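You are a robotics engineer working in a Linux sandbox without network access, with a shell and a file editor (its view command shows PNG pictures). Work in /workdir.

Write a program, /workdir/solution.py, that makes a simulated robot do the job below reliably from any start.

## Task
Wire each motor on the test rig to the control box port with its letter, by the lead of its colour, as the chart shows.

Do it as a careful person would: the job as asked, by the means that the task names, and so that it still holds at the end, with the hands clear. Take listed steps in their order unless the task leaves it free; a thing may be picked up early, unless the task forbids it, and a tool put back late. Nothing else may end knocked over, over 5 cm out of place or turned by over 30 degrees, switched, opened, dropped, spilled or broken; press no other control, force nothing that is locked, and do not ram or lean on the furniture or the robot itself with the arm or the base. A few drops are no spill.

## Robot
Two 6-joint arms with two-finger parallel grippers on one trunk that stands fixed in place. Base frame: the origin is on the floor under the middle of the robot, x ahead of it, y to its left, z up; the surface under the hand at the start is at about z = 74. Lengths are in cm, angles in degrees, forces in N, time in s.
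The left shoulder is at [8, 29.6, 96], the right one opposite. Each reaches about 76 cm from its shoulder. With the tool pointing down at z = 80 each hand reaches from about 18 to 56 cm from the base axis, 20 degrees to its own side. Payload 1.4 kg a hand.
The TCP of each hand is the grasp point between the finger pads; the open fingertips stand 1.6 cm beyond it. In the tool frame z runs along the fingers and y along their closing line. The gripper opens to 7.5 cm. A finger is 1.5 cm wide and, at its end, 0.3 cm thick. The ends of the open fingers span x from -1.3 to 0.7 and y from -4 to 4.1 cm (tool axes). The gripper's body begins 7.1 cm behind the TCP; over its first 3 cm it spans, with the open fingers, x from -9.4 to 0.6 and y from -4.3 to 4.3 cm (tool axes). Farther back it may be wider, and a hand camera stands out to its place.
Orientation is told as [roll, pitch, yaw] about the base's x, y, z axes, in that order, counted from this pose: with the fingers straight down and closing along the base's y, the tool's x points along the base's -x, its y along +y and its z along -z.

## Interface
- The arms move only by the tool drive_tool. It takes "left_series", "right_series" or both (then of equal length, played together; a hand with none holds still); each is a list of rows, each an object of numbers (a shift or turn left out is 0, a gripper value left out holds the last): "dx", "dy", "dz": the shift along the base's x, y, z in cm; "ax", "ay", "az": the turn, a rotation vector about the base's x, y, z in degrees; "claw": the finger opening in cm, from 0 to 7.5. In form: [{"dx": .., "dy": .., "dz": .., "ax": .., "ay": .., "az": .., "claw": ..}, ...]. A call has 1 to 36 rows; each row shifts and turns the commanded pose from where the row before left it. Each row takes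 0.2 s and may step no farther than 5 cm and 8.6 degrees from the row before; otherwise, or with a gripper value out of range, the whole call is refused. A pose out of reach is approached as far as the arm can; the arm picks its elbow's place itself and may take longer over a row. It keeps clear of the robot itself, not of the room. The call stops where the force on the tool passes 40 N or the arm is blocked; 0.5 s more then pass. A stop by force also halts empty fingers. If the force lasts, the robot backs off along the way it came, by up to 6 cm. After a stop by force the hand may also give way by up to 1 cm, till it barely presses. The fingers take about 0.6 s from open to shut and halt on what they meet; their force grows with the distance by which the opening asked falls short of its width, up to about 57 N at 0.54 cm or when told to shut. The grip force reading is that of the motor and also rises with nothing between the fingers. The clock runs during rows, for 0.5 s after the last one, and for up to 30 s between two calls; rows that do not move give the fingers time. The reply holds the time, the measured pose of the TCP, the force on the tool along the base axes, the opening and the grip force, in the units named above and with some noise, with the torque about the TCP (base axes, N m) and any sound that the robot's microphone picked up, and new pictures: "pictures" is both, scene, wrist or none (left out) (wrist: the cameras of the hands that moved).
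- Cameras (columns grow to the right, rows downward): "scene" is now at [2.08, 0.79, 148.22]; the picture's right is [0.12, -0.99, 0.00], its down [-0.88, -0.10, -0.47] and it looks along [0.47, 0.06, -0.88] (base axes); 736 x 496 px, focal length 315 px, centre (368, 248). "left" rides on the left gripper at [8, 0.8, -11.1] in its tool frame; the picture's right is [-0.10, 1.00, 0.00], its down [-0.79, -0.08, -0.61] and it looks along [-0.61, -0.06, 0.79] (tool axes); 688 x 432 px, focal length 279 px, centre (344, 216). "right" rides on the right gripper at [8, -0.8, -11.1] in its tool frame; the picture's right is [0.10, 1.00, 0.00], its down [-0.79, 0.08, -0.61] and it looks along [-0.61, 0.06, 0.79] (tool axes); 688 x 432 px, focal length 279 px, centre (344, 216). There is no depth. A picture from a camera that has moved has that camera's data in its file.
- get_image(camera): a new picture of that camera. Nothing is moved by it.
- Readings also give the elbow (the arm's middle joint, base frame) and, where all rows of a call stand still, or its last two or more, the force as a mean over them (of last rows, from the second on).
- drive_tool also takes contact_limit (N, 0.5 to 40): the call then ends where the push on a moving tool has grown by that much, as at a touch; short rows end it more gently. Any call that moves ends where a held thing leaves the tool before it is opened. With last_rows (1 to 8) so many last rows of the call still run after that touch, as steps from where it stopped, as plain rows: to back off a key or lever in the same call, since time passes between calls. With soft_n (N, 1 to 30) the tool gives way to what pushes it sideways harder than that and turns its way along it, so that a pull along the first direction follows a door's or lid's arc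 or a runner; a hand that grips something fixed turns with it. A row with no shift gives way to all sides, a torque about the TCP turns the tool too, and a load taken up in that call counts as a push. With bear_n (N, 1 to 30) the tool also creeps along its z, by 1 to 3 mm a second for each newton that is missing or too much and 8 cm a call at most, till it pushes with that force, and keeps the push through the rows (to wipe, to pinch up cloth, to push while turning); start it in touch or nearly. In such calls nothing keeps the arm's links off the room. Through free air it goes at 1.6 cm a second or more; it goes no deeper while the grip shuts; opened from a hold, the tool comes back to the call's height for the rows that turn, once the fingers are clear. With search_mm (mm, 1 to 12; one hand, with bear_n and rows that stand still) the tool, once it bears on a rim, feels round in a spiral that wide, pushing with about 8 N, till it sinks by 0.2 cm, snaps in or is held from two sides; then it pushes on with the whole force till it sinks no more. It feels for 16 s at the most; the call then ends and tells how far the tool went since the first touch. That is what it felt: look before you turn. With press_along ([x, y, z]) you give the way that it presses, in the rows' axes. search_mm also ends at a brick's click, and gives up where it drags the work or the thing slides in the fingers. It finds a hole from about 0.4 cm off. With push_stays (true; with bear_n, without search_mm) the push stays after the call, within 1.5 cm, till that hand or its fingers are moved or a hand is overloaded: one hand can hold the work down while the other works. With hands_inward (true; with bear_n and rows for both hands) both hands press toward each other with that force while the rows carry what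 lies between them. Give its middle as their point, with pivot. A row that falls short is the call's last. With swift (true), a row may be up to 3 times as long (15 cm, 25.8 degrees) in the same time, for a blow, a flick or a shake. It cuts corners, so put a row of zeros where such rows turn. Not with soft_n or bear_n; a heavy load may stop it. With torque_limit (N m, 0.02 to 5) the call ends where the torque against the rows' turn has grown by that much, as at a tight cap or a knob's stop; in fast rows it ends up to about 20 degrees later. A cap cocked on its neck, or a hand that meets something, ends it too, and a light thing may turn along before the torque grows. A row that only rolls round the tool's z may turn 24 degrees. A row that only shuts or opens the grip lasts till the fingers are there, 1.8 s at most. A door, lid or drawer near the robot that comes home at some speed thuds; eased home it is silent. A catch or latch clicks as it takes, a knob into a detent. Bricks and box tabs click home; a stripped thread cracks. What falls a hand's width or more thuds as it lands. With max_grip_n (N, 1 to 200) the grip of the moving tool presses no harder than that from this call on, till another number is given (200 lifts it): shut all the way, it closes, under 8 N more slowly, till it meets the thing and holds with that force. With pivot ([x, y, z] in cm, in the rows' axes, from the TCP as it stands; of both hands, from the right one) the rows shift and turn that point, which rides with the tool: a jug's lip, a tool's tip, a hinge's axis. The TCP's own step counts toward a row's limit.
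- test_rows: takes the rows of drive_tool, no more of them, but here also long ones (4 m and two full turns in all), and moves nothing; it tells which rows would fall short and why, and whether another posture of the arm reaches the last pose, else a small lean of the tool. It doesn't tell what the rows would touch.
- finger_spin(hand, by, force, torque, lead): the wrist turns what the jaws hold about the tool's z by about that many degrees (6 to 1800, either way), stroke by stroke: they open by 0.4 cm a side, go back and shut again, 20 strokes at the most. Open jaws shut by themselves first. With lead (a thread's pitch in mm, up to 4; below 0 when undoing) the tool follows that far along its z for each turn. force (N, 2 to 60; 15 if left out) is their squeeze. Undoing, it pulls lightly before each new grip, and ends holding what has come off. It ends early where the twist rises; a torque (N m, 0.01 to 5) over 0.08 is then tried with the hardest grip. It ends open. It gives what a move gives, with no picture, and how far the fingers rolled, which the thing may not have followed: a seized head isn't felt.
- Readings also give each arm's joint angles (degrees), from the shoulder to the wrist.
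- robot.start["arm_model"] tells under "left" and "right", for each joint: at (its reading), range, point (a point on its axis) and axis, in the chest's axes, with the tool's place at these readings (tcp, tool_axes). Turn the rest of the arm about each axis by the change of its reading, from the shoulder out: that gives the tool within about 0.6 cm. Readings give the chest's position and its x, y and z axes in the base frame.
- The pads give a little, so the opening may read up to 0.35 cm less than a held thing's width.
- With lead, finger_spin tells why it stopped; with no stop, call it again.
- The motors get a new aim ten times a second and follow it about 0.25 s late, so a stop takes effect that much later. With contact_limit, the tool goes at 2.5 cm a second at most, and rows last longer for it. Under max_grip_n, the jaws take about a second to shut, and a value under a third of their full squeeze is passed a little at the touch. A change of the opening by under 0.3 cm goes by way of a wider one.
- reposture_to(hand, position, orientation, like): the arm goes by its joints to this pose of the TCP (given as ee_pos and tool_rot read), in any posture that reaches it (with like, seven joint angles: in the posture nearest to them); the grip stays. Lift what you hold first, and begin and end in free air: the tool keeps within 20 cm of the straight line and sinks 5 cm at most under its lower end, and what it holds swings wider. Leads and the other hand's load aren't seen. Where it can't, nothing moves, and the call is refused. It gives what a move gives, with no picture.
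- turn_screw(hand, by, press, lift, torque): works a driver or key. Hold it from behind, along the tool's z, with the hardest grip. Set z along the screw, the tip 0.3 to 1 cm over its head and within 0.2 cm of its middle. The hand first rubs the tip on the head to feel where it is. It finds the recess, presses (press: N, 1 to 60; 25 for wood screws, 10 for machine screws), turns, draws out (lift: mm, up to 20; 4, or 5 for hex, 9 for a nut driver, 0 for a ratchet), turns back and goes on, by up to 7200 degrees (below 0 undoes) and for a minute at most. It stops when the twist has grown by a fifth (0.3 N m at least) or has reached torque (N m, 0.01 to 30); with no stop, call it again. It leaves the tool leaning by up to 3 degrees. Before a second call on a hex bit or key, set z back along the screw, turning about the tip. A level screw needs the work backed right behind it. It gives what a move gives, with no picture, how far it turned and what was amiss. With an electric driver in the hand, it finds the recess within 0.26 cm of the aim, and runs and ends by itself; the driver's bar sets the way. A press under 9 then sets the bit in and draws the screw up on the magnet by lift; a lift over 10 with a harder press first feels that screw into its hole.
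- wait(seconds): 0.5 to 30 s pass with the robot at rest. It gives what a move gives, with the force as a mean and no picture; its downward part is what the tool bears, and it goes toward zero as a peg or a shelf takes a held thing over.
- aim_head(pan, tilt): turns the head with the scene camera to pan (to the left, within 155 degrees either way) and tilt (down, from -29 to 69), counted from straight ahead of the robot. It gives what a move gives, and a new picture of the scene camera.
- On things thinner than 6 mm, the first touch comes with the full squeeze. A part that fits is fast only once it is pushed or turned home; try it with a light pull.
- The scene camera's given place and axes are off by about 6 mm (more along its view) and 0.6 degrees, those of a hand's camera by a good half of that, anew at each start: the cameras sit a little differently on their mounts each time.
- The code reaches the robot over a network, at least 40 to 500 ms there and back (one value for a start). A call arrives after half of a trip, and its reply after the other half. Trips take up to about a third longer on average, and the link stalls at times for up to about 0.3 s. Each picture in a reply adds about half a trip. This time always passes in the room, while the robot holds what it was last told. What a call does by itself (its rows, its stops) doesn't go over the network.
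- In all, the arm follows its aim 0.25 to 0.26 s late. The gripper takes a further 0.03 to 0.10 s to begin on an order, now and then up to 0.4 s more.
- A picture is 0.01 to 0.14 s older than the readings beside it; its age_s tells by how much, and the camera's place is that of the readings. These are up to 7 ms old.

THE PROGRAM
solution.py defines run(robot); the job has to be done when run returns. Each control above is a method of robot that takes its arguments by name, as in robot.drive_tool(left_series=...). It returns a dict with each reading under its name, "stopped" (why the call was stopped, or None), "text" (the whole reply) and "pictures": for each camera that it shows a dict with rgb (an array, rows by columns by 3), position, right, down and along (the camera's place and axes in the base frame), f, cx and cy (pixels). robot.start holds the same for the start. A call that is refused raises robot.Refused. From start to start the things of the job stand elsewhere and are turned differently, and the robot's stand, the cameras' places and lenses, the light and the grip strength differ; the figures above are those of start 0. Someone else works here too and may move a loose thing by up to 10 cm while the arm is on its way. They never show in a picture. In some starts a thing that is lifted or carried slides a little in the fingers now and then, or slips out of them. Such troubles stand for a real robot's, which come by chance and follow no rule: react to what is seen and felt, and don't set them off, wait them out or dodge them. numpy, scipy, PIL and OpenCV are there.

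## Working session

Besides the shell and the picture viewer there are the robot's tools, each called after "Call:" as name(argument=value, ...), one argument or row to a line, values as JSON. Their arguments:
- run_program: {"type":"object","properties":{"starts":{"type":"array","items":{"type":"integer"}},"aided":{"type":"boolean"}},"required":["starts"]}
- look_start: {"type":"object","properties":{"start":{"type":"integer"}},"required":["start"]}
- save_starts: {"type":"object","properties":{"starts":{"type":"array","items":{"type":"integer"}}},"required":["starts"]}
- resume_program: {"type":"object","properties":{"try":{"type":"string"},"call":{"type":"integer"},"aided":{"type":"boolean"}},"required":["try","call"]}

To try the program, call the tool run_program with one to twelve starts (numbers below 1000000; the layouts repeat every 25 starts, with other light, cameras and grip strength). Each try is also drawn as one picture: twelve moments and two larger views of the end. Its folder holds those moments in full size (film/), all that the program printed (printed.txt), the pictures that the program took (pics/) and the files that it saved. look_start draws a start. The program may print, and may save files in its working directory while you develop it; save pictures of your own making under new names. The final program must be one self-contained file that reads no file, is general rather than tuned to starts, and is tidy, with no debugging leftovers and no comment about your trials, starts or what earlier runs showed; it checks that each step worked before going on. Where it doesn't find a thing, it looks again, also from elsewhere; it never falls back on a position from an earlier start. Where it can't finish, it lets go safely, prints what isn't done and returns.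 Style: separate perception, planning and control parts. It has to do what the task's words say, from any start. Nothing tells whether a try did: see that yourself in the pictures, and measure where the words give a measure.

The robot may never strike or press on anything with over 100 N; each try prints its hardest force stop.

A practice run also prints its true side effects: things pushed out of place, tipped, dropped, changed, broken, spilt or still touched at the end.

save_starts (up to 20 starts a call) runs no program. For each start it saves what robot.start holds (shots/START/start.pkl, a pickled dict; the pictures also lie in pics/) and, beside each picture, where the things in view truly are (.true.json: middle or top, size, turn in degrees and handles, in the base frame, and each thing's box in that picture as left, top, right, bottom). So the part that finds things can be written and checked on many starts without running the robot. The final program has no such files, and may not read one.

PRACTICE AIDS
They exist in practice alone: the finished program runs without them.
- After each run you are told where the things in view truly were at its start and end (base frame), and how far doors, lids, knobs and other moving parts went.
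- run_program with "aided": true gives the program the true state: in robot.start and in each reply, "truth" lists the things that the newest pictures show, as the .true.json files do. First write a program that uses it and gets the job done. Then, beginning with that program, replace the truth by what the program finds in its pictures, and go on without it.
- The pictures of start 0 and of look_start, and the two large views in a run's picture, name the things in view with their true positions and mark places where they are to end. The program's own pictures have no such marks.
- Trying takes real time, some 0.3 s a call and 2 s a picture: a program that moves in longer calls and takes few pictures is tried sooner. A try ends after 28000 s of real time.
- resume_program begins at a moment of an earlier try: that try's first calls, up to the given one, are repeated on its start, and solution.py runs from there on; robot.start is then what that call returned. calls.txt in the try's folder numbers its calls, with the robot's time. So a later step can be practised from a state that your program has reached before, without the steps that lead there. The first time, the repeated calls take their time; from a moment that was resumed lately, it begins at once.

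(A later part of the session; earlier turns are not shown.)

Call:
run_program(
  starts=[0,1,2,5],
)

```text
start 0: the program ran to its end; ended at 828 s after 422 calls; force stops 0; side effects: none; picture: runs/010_start0/film.png
truly, at the start (base frame, cm): blue motor lead middle [35.8, 33.2, 74.3]; blue plug middle [46.5, 37.9, 74.6], turned -81.0 degrees; blue plug middle [47.4, 31.9, 74.6], turned -81.0 degrees; yellow motor lead middle [28.6, 19.8, 74.3]; yellow plug middle [40.3, 20.7, 74.6], turned -101.0 degrees; yellow plug middle [39.1, 14.8, 74.6], turned -101.0 degrees; green motor lead middle [33.8, 6.0, 74.3]; green plug middle [45.5, 6.6, 74.6], turned -102.0 degrees; green plug middle [44.2, 0.8, 74.6], turned -102.0 degrees; red motor lead middle [31.0, -7.4, 74.3]; red plug middle [42.6, -6.3, 74.6], turned -100.0 degrees; red plug middle [41.6, -12.2, 74.6], turned -100.0 degrees
truly, at the end (base frame, cm): blue motor lead middle [38.1, 10.0, 74.8]; blue plug middle [36.2, -3.6, 74.6], turned 4.0 degrees; blue plug middle [49.3, 4.3, 74.6], turned 46.0 degrees; yellow motor lead middle [36.0, 3.5, 74.7]; yellow plug middle [33.3, -6.9, 74.7], turned 160.0 degrees; yellow plug middle [42.2, -6.0, 74.6], turned -140.0 degrees; green motor lead middle [41.4, 21.0, 75.5]; green plug middle [51.2, 32.0, 77.4], turned -89.0 degrees; green plug middle [51.0, 10.7, 77.2], turned -106.0 degrees; red motor lead middle [35.1, 14.4, 74.4]; red plug middle [44.9, 21.5, 74.6], turned -67.0 degrees; red plug middle [46.7, 14.3, 74.7], turned -77.0 degrees
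Trying anew: the fingers rest on something.
Trying anew: the fingers rest on something.
Trying anew: the yellow plug can't be reached this way.
Trying anew: the fingers rest on something.
Trying anew: the fingers rest on something.
Trying anew: the fingers rest on something.
Trying anew: the fingers rest on something.
Trying anew: the fingers rest on something.
Trying anew: the fingers rest on something.
Trying anew: the fingers rest on something.
Trying anew: the blue plug has slid in the fingers.
Trying anew: the fingers rest on something.
Trying anew: the fingers rest on something.
Trying anew: the blue plug can't be reached this way.
Trying anew: the blue plug can't be reached this way.
Trying anew: the fingers rest on something.
Trying anew: the fingers rest on something.
Trying anew: the fingers rest on something.
Trying anew: the red plug has slid in the fingers.
Trying anew: the fingers rest on something.
Trying anew: the fingers rest on something.
Trying anew: the fingers rest on something.
Trying anew: the yellow plug does not go in.
Trying anew: the yellow plug has slid in the fingers.
Trying anew: the fingers rest on something.
Trying anew: the fingers rest on something.
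Trying anew: the yellow plug has slid in the fingers.
Trying anew: the fingers rest on something.
Trying anew: the blue plug does not go in.
Trying anew: the left arm fell short (None).
Trying anew: the left arm fell short (None).
Trying anew: the fingers rest on something.
Not done, as too many moves. Still to be plugged in: red, blue, yellow.

start 1: the program ran to its end; ended at 234 s after 138 calls; force stops 0; side effects: rig lead x is still touched; picture: runs/010_start1/film.png
truly, at the start (base frame, cm): blue motor lead middle [31.1, 21.7, 74.3]; blue plug middle [40.5, 28.6, 74.6], turned -69.0 degrees; blue plug middle [42.7, 23.0, 74.6], turned -69.0 degrees; yellow motor lead middle [25.2, 4.6, 74.3]; yellow plug middle [36.0, 9.0, 74.6], turned -83.0 degrees; yellow plug middle [36.7, 3.0, 74.6], turned -83.0 degrees; green motor lead middle [28.4, -5.3, 74.3]; green plug middle [39.5, -1.7, 74.6], turned -87.0 degrees; green plug middle [39.8, -7.7, 74.6], turned -87.0 degrees; red motor lead middle [31.5, -17.6, 74.3]; red plug middle [42.5, -13.7, 74.6], turned -85.0 degrees; red plug middle [43.0, -19.7, 74.6], turned -85.0 degrees; wiring chart middle [66.9, -1.1, 83.8], turned -94.0 degrees
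truly, at the end (base frame, cm): blue motor lead middle [31.3, 11.2, 74.7]; blue plug middle [41.9, 13.7, 74.6], turned -101.0 degrees; blue plug middle [41.4, 3.4, 78.0], turned -115.0 degrees; yellow motor lead middle [36.8, -3.0, 75.6]; yellow plug middle [46.1, -3.5, 77.4], turned -95.0 degrees; yellow plug middle [45.9, -12.4, 77.2], turned -95.0 degrees; green motor lead middle [37.5, 13.2, 75.5]; green plug middle [46.1, 5.0, 77.4], turned -85.0 degrees; red motor lead middle [24.4, -0.1, 74.4]; red plug middle [36.8, -2.7, 74.6], turned -108.0 degrees; red plug middle [32.2, -7.1, 74.6], turned -107.0 degrees; wiring chart middle [66.9, -1.1, 83.8], turned -94.0 degrees; lamp bulb middle [77.1, 26.0, 77.7], turned -90.0 degrees
Trying anew: the left arm fell short (None).
Trying anew: the right arm fell short (None).
Not done, as no plug is found within reach. Still to be plugged in: red, green, blue, yellow.

start 2: the program ran to its end; ended at 856 s after 377 calls; force stops 1, the hardest at 40 N; side effects: none; picture: runs/010_start2/film.png
truly, at the start (base frame, cm): blue motor lead middle [27.3, 21.0, 74.3]; blue plug middle [38.9, 20.6, 74.6], turned -107.0 degrees; blue plug middle [37.2, 14.9, 74.6], turned -107.0 degrees; yellow motor lead middle [30.8, -0.2, 74.3]; yellow plug middle [41.8, 3.7, 74.6], turned -85.0 degrees; yellow plug middle [42.2, -2.3, 74.6], turned -86.0 degrees; green motor lead middle [32.9, -12.8, 74.3]; green plug middle [42.7, -6.3, 74.6], turned -71.0 degrees; green plug middle [44.6, -12.0, 74.6], turned -71.0 degrees; red motor lead middle [33.7, -26.4, 74.3]; red plug middle [44.5, -21.9, 74.6], turned -82.0 degrees; red plug middle [45.3, -27.8, 74.6], turned -82.0 degrees
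truly, at the end (base frame, cm): blue motor lead middle [37.0, -6.2, 74.7]; blue plug middle [49.8, -3.4, 74.6], turned -92.0 degrees; blue plug middle [42.5, -19.3, 74.7], turned -139.0 degrees; yellow motor lead middle [39.1, -10.2, 74.8]; yellow plug middle [47.9, -4.7, 74.7], turned -115.0 degrees; yellow plug middle [51.2, -17.5, 77.4], turned -91.0 degrees; green motor lead middle [40.8, 11.2, 75.0]; green plug middle [51.2, 21.9, 77.4], turned -88.0 degrees; green plug middle [49.7, -1.4, 74.6], turned -105.0 degrees; red motor lead middle [41.2, 5.2, 75.9]; red plug middle [51.2, 13.5, 77.4], turned -90.0 degrees; red plug middle [51.0, 4.6, 77.4], turned -89.0 degrees
Trying anew: the yellow plug is not seen in the fingers.
Trying anew: the yellow plug does not go in.
Trying anew: the fingers rest on something.
Trying anew: the green plug is not seen in the fingers.
Trying anew: the fingers rest on something.
Trying anew: the fingers rest on something.
Trying anew: the fingers rest on something.
Trying anew: the fingers rest on something.
Trying anew: the fingers rest on something.
Trying anew: the fingers rest on something.
Trying anew: the fingers rest on something.
Trying anew: the fingers rest on something.
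Trying anew: the fingers rest on something.
Trying anew: the fingers rest on something.
Trying anew: the blue plug has slid in the fingers.
Trying anew: the fingers rest on something.
Trying anew: the fingers rest on something.
Trying anew: the right arm fell short (None).
Trying anew: the yellow plug has slid in the fingers.
Trying anew: the fingers rest on something.
Trying anew: the fingers rest on something.
Trying anew: the fingers rest on something.
Trying anew: the fingers rest on something.
Trying anew: the fingers rest on something.
Trying anew: the yellow plug is not where it was.
Trying anew: the fingers rest on something.
Trying anew: the yellow plug can't be reached this way.
Trying anew: the fingers rest on something.
Trying anew: the fingers rest on something.
Trying anew: the fingers rest on something.
Trying anew: the red plug does not go in.
Trying anew: the fingers rest on something.
Not done, as too many moves. Still to be plugged in: green, blue, yellow.

start 5: the program ran to its end; ended at 399 s after 219 calls; force stops 0; side effects: none; picture: runs/010_start5/film.png
truly, at the start (base frame, cm): blue motor lead middle [34.4, 15.7, 74.3]; blue plug middle [41.9, 24.6, 74.6], turned -54.0 degrees; blue plug middle [45.4, 19.7, 74.6], turned -55.0 degrees; yellow motor lead middle [29.0, 7.0, 74.5]; yellow plug middle [39.6, 11.9, 74.6], turned -78.0 degrees; yellow plug middle [40.4, 7.2, 74.7], turned -76.0 degrees; green motor lead middle [31.6, 3.4, 74.4]; green plug middle [43.1, 1.1, 74.6], turned -115.0 degrees; green plug middle [40.5, -4.2, 74.6], turned -116.0 degrees; red motor lead middle [28.8, -17.5, 74.3]; red plug middle [38.2, -10.5, 74.6], turned -68.0 degrees; red plug middle [40.4, -16.0, 74.6], turned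 -68.0 degrees; wiring chart middle [70.3, -2.4, 83.8], turned -90.0 degrees
truly, at the end (base frame, cm): blue motor lead middle [41.3, -10.0, 75.7]; blue plug middle [51.2, 0.8, 77.4], turned -90.0 degrees; blue plug middle [51.2, -21.0, 77.4], turned -91.0 degrees; yellow motor lead middle [34.5, 12.1, 74.3]; yellow plug middle [45.5, 15.1, 74.6], turned -86.0 degrees; yellow plug middle [45.4, 13.4, 74.6], turned -87.0 degrees; green motor lead middle [39.4, 9.9, 75.5]; green plug middle [47.8, 19.0, 74.9], turned -51.0 degrees; green plug middle [51.1, 5.4, 77.4], turned -97.0 degrees; red motor lead middle [40.2, 12.1, 75.8]; red plug middle [51.2, 18.4, 77.4], turned -87.0 degrees; red plug middle [51.1, 9.5, 77.4], turned -88.0 degrees
Trying anew: the fingers rest on something.
Trying anew: the fingers rest on something.
Trying anew: the fingers rest on something.
Trying anew: the fingers rest on something.
Trying anew: the blue plug has slid in the fingers.
Trying anew: the fingers rest on something.
Not done, as no plug is found within reach. Still to be plugged in: green, yellow.
```

```bash
cd /workdir; ls runs/010_start0; head -90 runs/010_start5/log.txt | cut -c1-190
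```

```text
calls.txt
film
film.png
log.txt
pics
printed.txt
solution.py
rig [52.13  3.11 74.17] 0.78582984
look left [-15.38   8.95  13.71] [-0.45  0.88 -0.34 -0.12  3.09 -1.36] 327 393
look right [-15.51  -7.48  14.9 ] [-0.67  0.64  0.65 -0.93 -2.42  1.6 ] 364 424
survey r00(-12,-19,19)(-14,-13,24) g00(-9,-2,-23)(-12,-7,-25) b00(-7,17,34)(-11,22,33) y00(-13,9,11)(-12,4,13)
plan green 3.71
MOVE green left [-9.49 -1.85] -23 0 -> [-7.  10.5] -25 None t 10.8
look left [-10.96  -0.95   4.83] [ 0.25  0.25 -0.05  0.37  0.33  0.17] 185 223
plug [-9.24 -1.92  0.6 ] -24.140540977295828 False [ 0.26 -0.05  0.   -0.    0.   -1.26]
down [-0.01  0.06 -0.1 ]
width 1.5
look left [-10.01  -1.88   1.8 ] [-0.07 -0.11 -0.01  0.09  0.08 -0.17] 125 149
held [-0.05  0.   -0.01  0.26  2.88 -1.28] [ 0.04  0.   -0.01 -0.03 -0.15  0.04] 3.3 20 26
survey r00(-12,-19,19)(-14,-13,18) g00(-12,-7,-33)(-7,12,1) b00(-7,17,34)(-11,22,37) y00(-13,10,-2)
plan green 2.0
MOVE green left [-12.09  -7.16] -33 0 -> [-1.2  2.2] 0 1 t 34.3
look left [-13.53  -6.2    4.93] [-0.07 -0.05  0.01  0.18  0.3   0.05] 150 161
plug [-11.76  -7.34   0.6 ] -34.64001555193509 False [ 0.34 -0.16  0.    0.    0.   -1.58]
down [-0.08  0.03 -0.21]
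width 1.52
look left [-12.35  -6.88   1.85] [ 0.05  0.07 -0.03 -0.01 -0.05  0.09] 119 131
held [ 0.08 -0.05  0.04 -0.45  0.58  0.45] [ 0.03 -0.03  0.02 -0.24 -0.31  0.44] 3.2 18 26
look left [-4.51  2.27  5.32] [-0.03 -0.11  0.06 -0.2   0.06 -0.23] 312 381
held [ 0.1   0.02 -0.06  0.73 -1.37  0.33] [ 0.02  0.02  0.1   0.02 -4.88 -0.14] 3.6 17 27
look left [-3.24  2.15  4.93] [ 0.01  0.03 -0.03  0.   -0.15  0.06] 275 320
held [ 0.01  0.02 -0.05  0.11  3.57  0.03] [ 0.    0.   -0.08  0.04  4.63 -0.09] 3.3 17 26
aligned [ 0.01 -0.01  0.02] held [-0.01 -0.01 -0.12 -0.17 -0.56  0.21]
push 4 [0.41 0.04 0.57] None None [-8.9, 3.9, 0.0]
push 9 [0.61 0.14 0.64] None None [-7.7, -0.6, 0.7]
look left [-4.34  2.53  4.86] [ 0.08  0.16 -0.04 -0.04  0.24  0.17] 302 355
held [-0.13  0.01  0.06  0.54 -0.55  0.26] [-0.    0.01 -0.   -0.05 -2.96  0.01] 3.5 14 26
look left [-3.45  1.82  5.46] [-0.1  -0.21  0.07 -0.04 -0.4  -0.23] 281 338
held [ 0.06 -0.01 -0.   -0.02  0.4  -0.44] [-0.   -0.01 -0.01 -0.01  2.41  0.07] 3.2 20 26
aligned [ 0.07 -0.09  0.21] held [-0.01 -0.01 -0.14 -0.23 -1.11  0.28]
push 4 [0.57 0.08 0.11] None None [-5.4, -0.1, 1.3]
push 9 [0.92 0.18 0.18] None None [-5.5, -1.2, 0.6]
push 14 [1.4  0.3  0.25] snap None [-16.0, 1.7, 1.1]
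survey r00(-12,-19,19)(-14,-13,18) g01(-8,15,24) b00(-7,17,36)(-11,22,37) y00(-12,11,15)
plan green 1.0
MOVE green left [-7.57 14.62] 24 0 -> [-1.2 24. ] 0 0 t 77.5
look left [-9.27 13.76  5.31] [ 0.08 -0.06  0.12 -0.38  0.02 -0.06] 128 157
plug [-7.22 14.6   0.6 ] 24.641791557203966 False [ 0.36 -0.03 -0.    0.   -0.    0.99]
down [-0.1  -0.05 -0.85]
survey r00(-12,-19,19)(-14,-13,18) g01(-8,15,25) b00(-7,17,37)(-11,22,37) y00(-12,11,11)
plan green 1.86
MOVE green left [-7.65 14.7 ] 25 -12 -> [-1.2 24. ] 0 0 t 87.2
look left [-9.35 14.32  5.11] [0.01 0.06 0.08 0.09 0.26 0.01] 194 232
plug [-7.08 14.73  0.58] 24.876021507692656 False [ 0.56  0.03 -0.   -0.    0.    0.06]
down [-0.05 -0.04 -1.06]
survey r00(-12,-19,19)(-14,-13,18) g01(-8,15,28) b00(-7,17,38)(-11,22,34) y00(-12,11,8)
plan green 2.56
MOVE green left [-7.77 15.  ] 28 12 -> [-1.2 24. ] 0 0 t 96.9
look left [-9.32 13.64  5.16] [-0.07 -0.08 -0.03 -0.04 -0.31  0.22] 79 116
plug [-7.34 15.08  0.62] 27.91546694734228 False [ 0.43  0.09  0.    0.    0.   -0.49]
down [-0.02  0.09 -0.69]
survey r00(-12,-19,19)(-14,-13,23) g01(-8,15,27) b00(-8,17,46)(-11,22,34) y00(-12,11,6)
plan red 4.63
MOVE red left [-14.43 -13.46] 23 0 -> [-10.   -1.5] 0 None t 106.5
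look left [-16.04 -14.19   5.01] [ 0.13  0.14 -0.22  0.09  0.51  0.14] 239 294
plug [-14.1  -13.3    0.64] 21.74988612088438 False [ 0.32  0.17  0.    0.    0.   -1.43]
down [ 0.01  0.04 -0.23]
width 1.5
look left [-14.97 -13.76   1.84] [-0.12 -0.13 -0.08 -0.03 -0.32 -0.14] 229 282
held [0.06 0.01 0.03 0.24 0.22 0.75] [ 0.05 -0.    0.01 -0.   -0.36  0.04] 2.3 16 24
survey r00(-12,-19,-27)(-10,-1,8) g01(-8,15,32) b00(-8,17,44)(-11,22,34) y00(-12,11,5)
plan red 3.53
MOVE red left [-11.7 -18.9] -27 0 -> [-7.  -7.5] 0 None t 126.3
look left [-13.21 -18.     5.36] [-0.03  0.11 -0.03  0.43  0.17  0.05] 143 172
plug [-11.42 -18.89   0.6 ] -22.835815678467654 False [ 0.26 -0.04  0.   -0.    0.    3.96]
down [ 0.02  0.09 -0.18]
width 1.52
look left [-12.19 -18.76   1.88] [-0.03 -0.04 -0.02 -0.08  0.19 -0.06] 108 134
held [-0.03  0.02  0.05  0.34  1.64 -0.47] [ 0.11  0.01  0.08  0.07 -1.99 -0.17] 3.8 20 26
survey r00(-10,-1,11)(-7,-8,3) g01(-8,15,32) b00(-8,17,44)(-11,22,34) y00(-12,11,10)
plan red 2.5
MOVE red left [-10.2   -1.47] 11 0 -> [-1.2 15.5] 0 0 t 146.8
look left [-11.98  -2.19   5.2 ] [ 0.03 -0.03  0.08 -0.22 -0.08 -0.08] 294 369
plug [-9.83 -1.45  0.61] 11.062907585172594 False [ 0.37  0.01  0.   -0.    0.    0.29]
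down [-0.06  0.06 -0.14]
width 1.52
look left [-10.55  -1.71   1.77] [ 0.02 -0.07 -0.08  0.09 -0.26 -0.03] 243 330
held [-0.09  0.03  0.01 -0.19 -0.21  0.34] [ 0.    0.01  0.01  0.33 -0.01 -0.43] 3.3 19 26
look left [-4.42 15.06  5.43] [-0.08 -0.06  0.12 -0.07 -0.15 -0.11] 210 264
held [ 0.02  0.02  0.07  0.38  0.36 -0.39] [ 0.   -0.02  0.01  0.3   0.21 -0.18] 3.6 19 25
look left [-3.4  15.52  4.74] [ 0.05  0.03 -0.03  0.03  0.06  0.11] 187 238
held [ 0.01  0.01 -0.03  0.08 -1.26 -0.33] [-0.   -0.    0.02  0.23  0.04 -0.23] 3.9 19 25
aligned [-0.13 -0.01 -0.04] held [-0.04 -0.01 -0.04  0.85  0.24 -0.84]
push 4 [0.45 0.05 0.06] None None [-3.5, -0.5, 1.5]
push 9 [0.76 0.14 0.15] None None [-11.1, 1.8, 0.8]
resync stopped in row 6 (left hand): the arm was blocked; the commanded pose is now the measured one [  9.15  -0.38   7.86  -4.61 -23.93   3.78]
push 14 [ 0.89  0.   -0.03] snap stopped in row 6 (left hand): the arm was blocked; the commanded pose is now the measured one [1.6, -1.0, -1.0]
```

View /workdir/runs/010_start5/film.png

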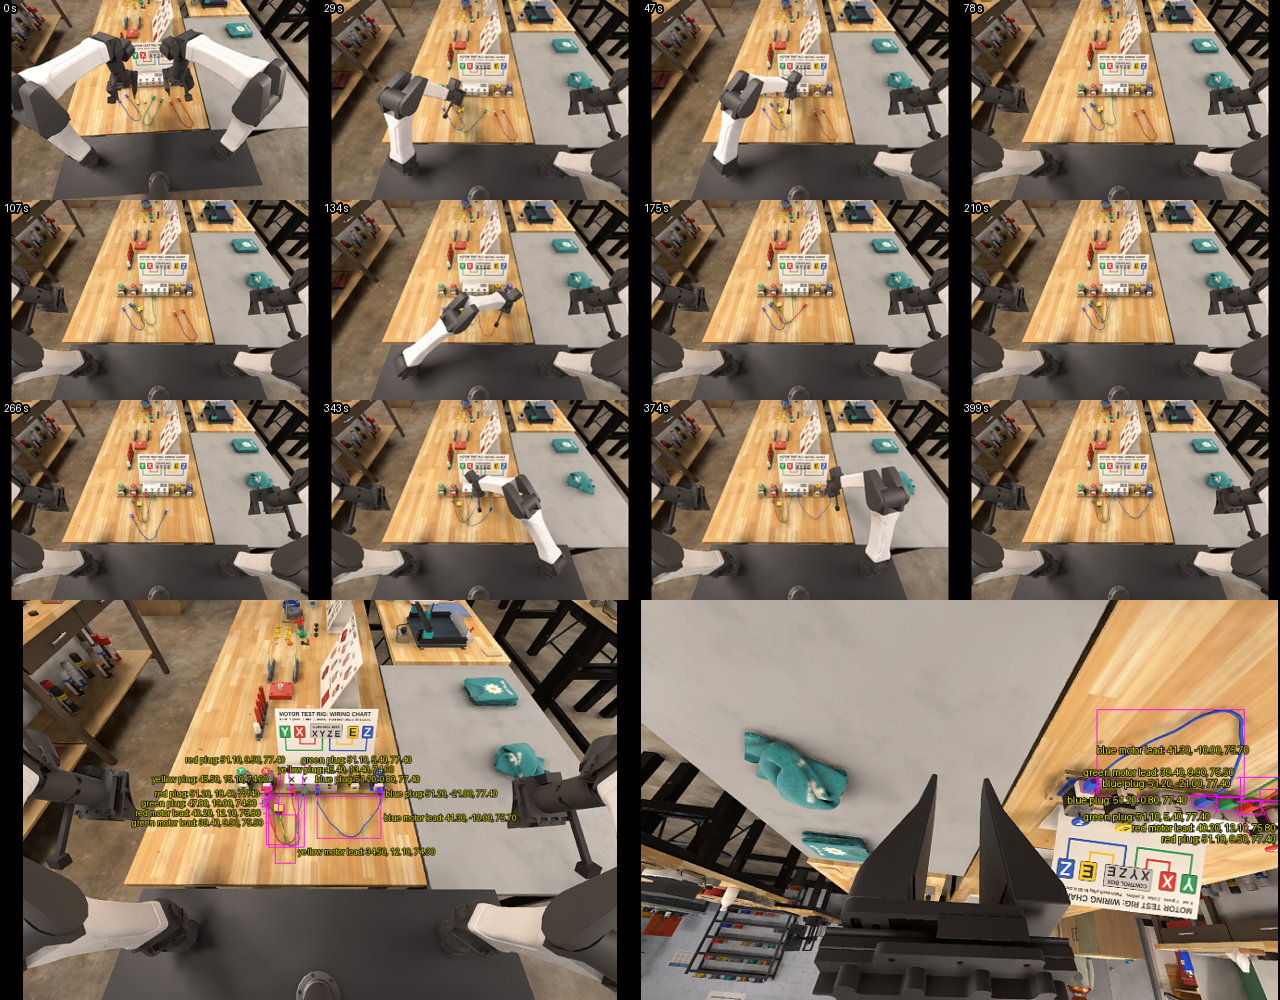

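```bash
cd /workdir && ls && wc -l src/*.py && cat src/a_model.py
```

```text
dev
pics
runs
shots
solution.py
src
start0
v
  123 src/a_model.py
  432 src/b_perception.py
  209 src/c_planning.py
  454 src/d_control.py
    6 src/e_debug.py
 1224 total
"""Wires each motor of the test rig to its control box port with the lead of its colour.

The program looks at the table, chooses one move of one plug, makes it and looks again.
A lead that lies far from its sockets is walked there, one end at a time.

Lengths are in cm, angles in degrees. Unless told otherwise, places are in the rig's frame:
origin on the table under the middle of the box's face, x into the rig, y to the left, z up.
A plug's frame has its origin in the middle of the body, x along the tongue and z up.
"""
from dataclasses import dataclass
from itertools import product

import cv2
import numpy as np
from scipy.spatial.transform import Rotation

# ======================================================================================
# Geometry
# ======================================================================================

X, Y, Z = np.eye(3)
FINGERS_DOWN = np.diag([-1.0, 1.0, -1.0])


def frame(position=(0, 0, 0), turn=(0, 0, 0)):
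    """Pose matrix (or a stack of them) from a position and a rotation vector."""
    position, turn = np.broadcast_arrays(np.asarray(position, float), np.asarray(turn, float))
    pose = np.zeros(position.shape[:-1] + (4, 4))
    rotation = Rotation.from_rotvec(np.radians(turn).reshape(-1, 3)).as_matrix()
    pose[..., :3, :3] = rotation.reshape(position.shape + (3,))
    pose[..., :3, 3] = position
    pose[..., 3, 3] = 1
    return pose


def place_of(pose):
    return pose[..., :3, 3]


def turn_of(pose):
    return Rotation.from_matrix(pose[..., :3, :3]).as_rotvec(degrees=True)


def yaw_of(pose):
    return np.degrees(np.arctan2(pose[..., 1, 0], pose[..., 0, 0]))


def carry(pose, points):
    """Points of a pose's own frame in the outer frame."""
    return np.asarray(points) @ np.swapaxes(pose[..., :3, :3], -1, -2) + pose[..., None, :3, 3]


def nudged(pose, step):
    """The pose shifted by step[:3] and turned about its origin by step[3:], in outer axes."""
    step = np.asarray(step, float)
    moved = frame(turn=step[..., 3:]) @ pose
    moved[..., :3, 3] = place_of(pose) + step[..., :3]
    return moved


def shifted(pose, shift):
    return frame(shift) @ pose


def step_between(start, goal):
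    """The step for which nudged(start, step) is the goal."""
    turn = turn_of(goal[..., :3, :3] @ np.swapaxes(start[..., :3, :3], -1, -2))
    return np.concatenate([place_of(goal) - place_of(start), turn], axis=-1)


def corners(xs, ys, zs):
    return np.array(list(product(xs, ys, zs)), float)


def ramp(value, zero, one):
    return np.clip((value - zero) / (one - zero), 0, 1)


def length(vectors):
    return np.linalg.norm(vectors, axis=-1)


# ======================================================================================
# What the things are like
# ======================================================================================

LETTER_OF = {"red": "X", "green": "Y", "blue": "Z", "yellow": "E"}      # the wiring chart
COLOURS = tuple(LETTER_OF)
PORT_Y = {"X": 6.6, "Y": 2.2, "Z": -2.2, "E": -6.6}
MOTOR_Y = (24.0, 15.5, -15.5, -24.0)
SLOT_Z, SLOT_HALF = 3.39, (0.625, 0.313)
BOX_HALF, BOX_BOTTOM, BOX_TOP = 9.04, 1.45, 6.0
BOARD_FRONT, BOARD_HALF, BOARD_TOP = -0.51, 27.95, 1.04
BLOCK_HALF, BLOCK_BOTTOM, BLOCK_TOP, BLOCK_DEPTH = 1.33, 1.685, 4.5, 1.66
MOTOR_FRONT, MOTOR_BAND_TOP = 1.44, 5.46
PLATE_FRONT, PLATE_HALF, PLATE_Z = 0.35, 2.77, 1.29
DISC_X, DISC_TOP, DISC_RADIUS, DISC_THICK = 3.55, 8.67, 1.546, 0.476
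TABLE_HEIGHT, WOOD = 74.0, (190, 148, 95)

PLUG_HALF, PLUG_CHAMFER = np.array([1.2, 0.8, 0.6]), 0.144
TONGUE_TIP = 2.01
PLUG_PARTS = (("body", -PLUG_HALF + 0.03, PLUG_HALF - 0.03),
              ("tongue", (1.2, -0.55, -0.2), (TONGUE_TIP, 0.55, 0.2)),
              ("boot", (-2.2, -0.28, -0.28), (-1.2, 0.28, 0.28)),
              ("cable", (-3.4, -0.2, -0.25), (-2.2, 0.2, 0.15)))

# One finger in the tool's frame, y counted from its pad: tip (inner, outer), knee,
# shoulder, far corner of the tip, far edge, and the corners of its root.
FINGER = np.array([[0.483, 0, 1.6], [0.575, 0.253, 1.65], [0.595, 0.736, -1.133],
                   [0.679, 2.366, -5.249], [-0.759, 0, 1.509], [-4.026, 0.129, -2.441],
                   [-4.1, 0, -6.6], [0.7, 0, -6.6], [0.7, 2.4, -6.6]])
HAND_BODY = corners((-9.4, 0.7), (-4.5, 4.5), (-5.9, -10.0))


def finger_points(width, side):
    return (FINGER + Y * width / 2) * [1, side, 1]


def seat_pose(y):
    """Pose of a plug that is home in the slot at y."""
    return frame((-PLUG_HALF[0], y, SLOT_Z))
```

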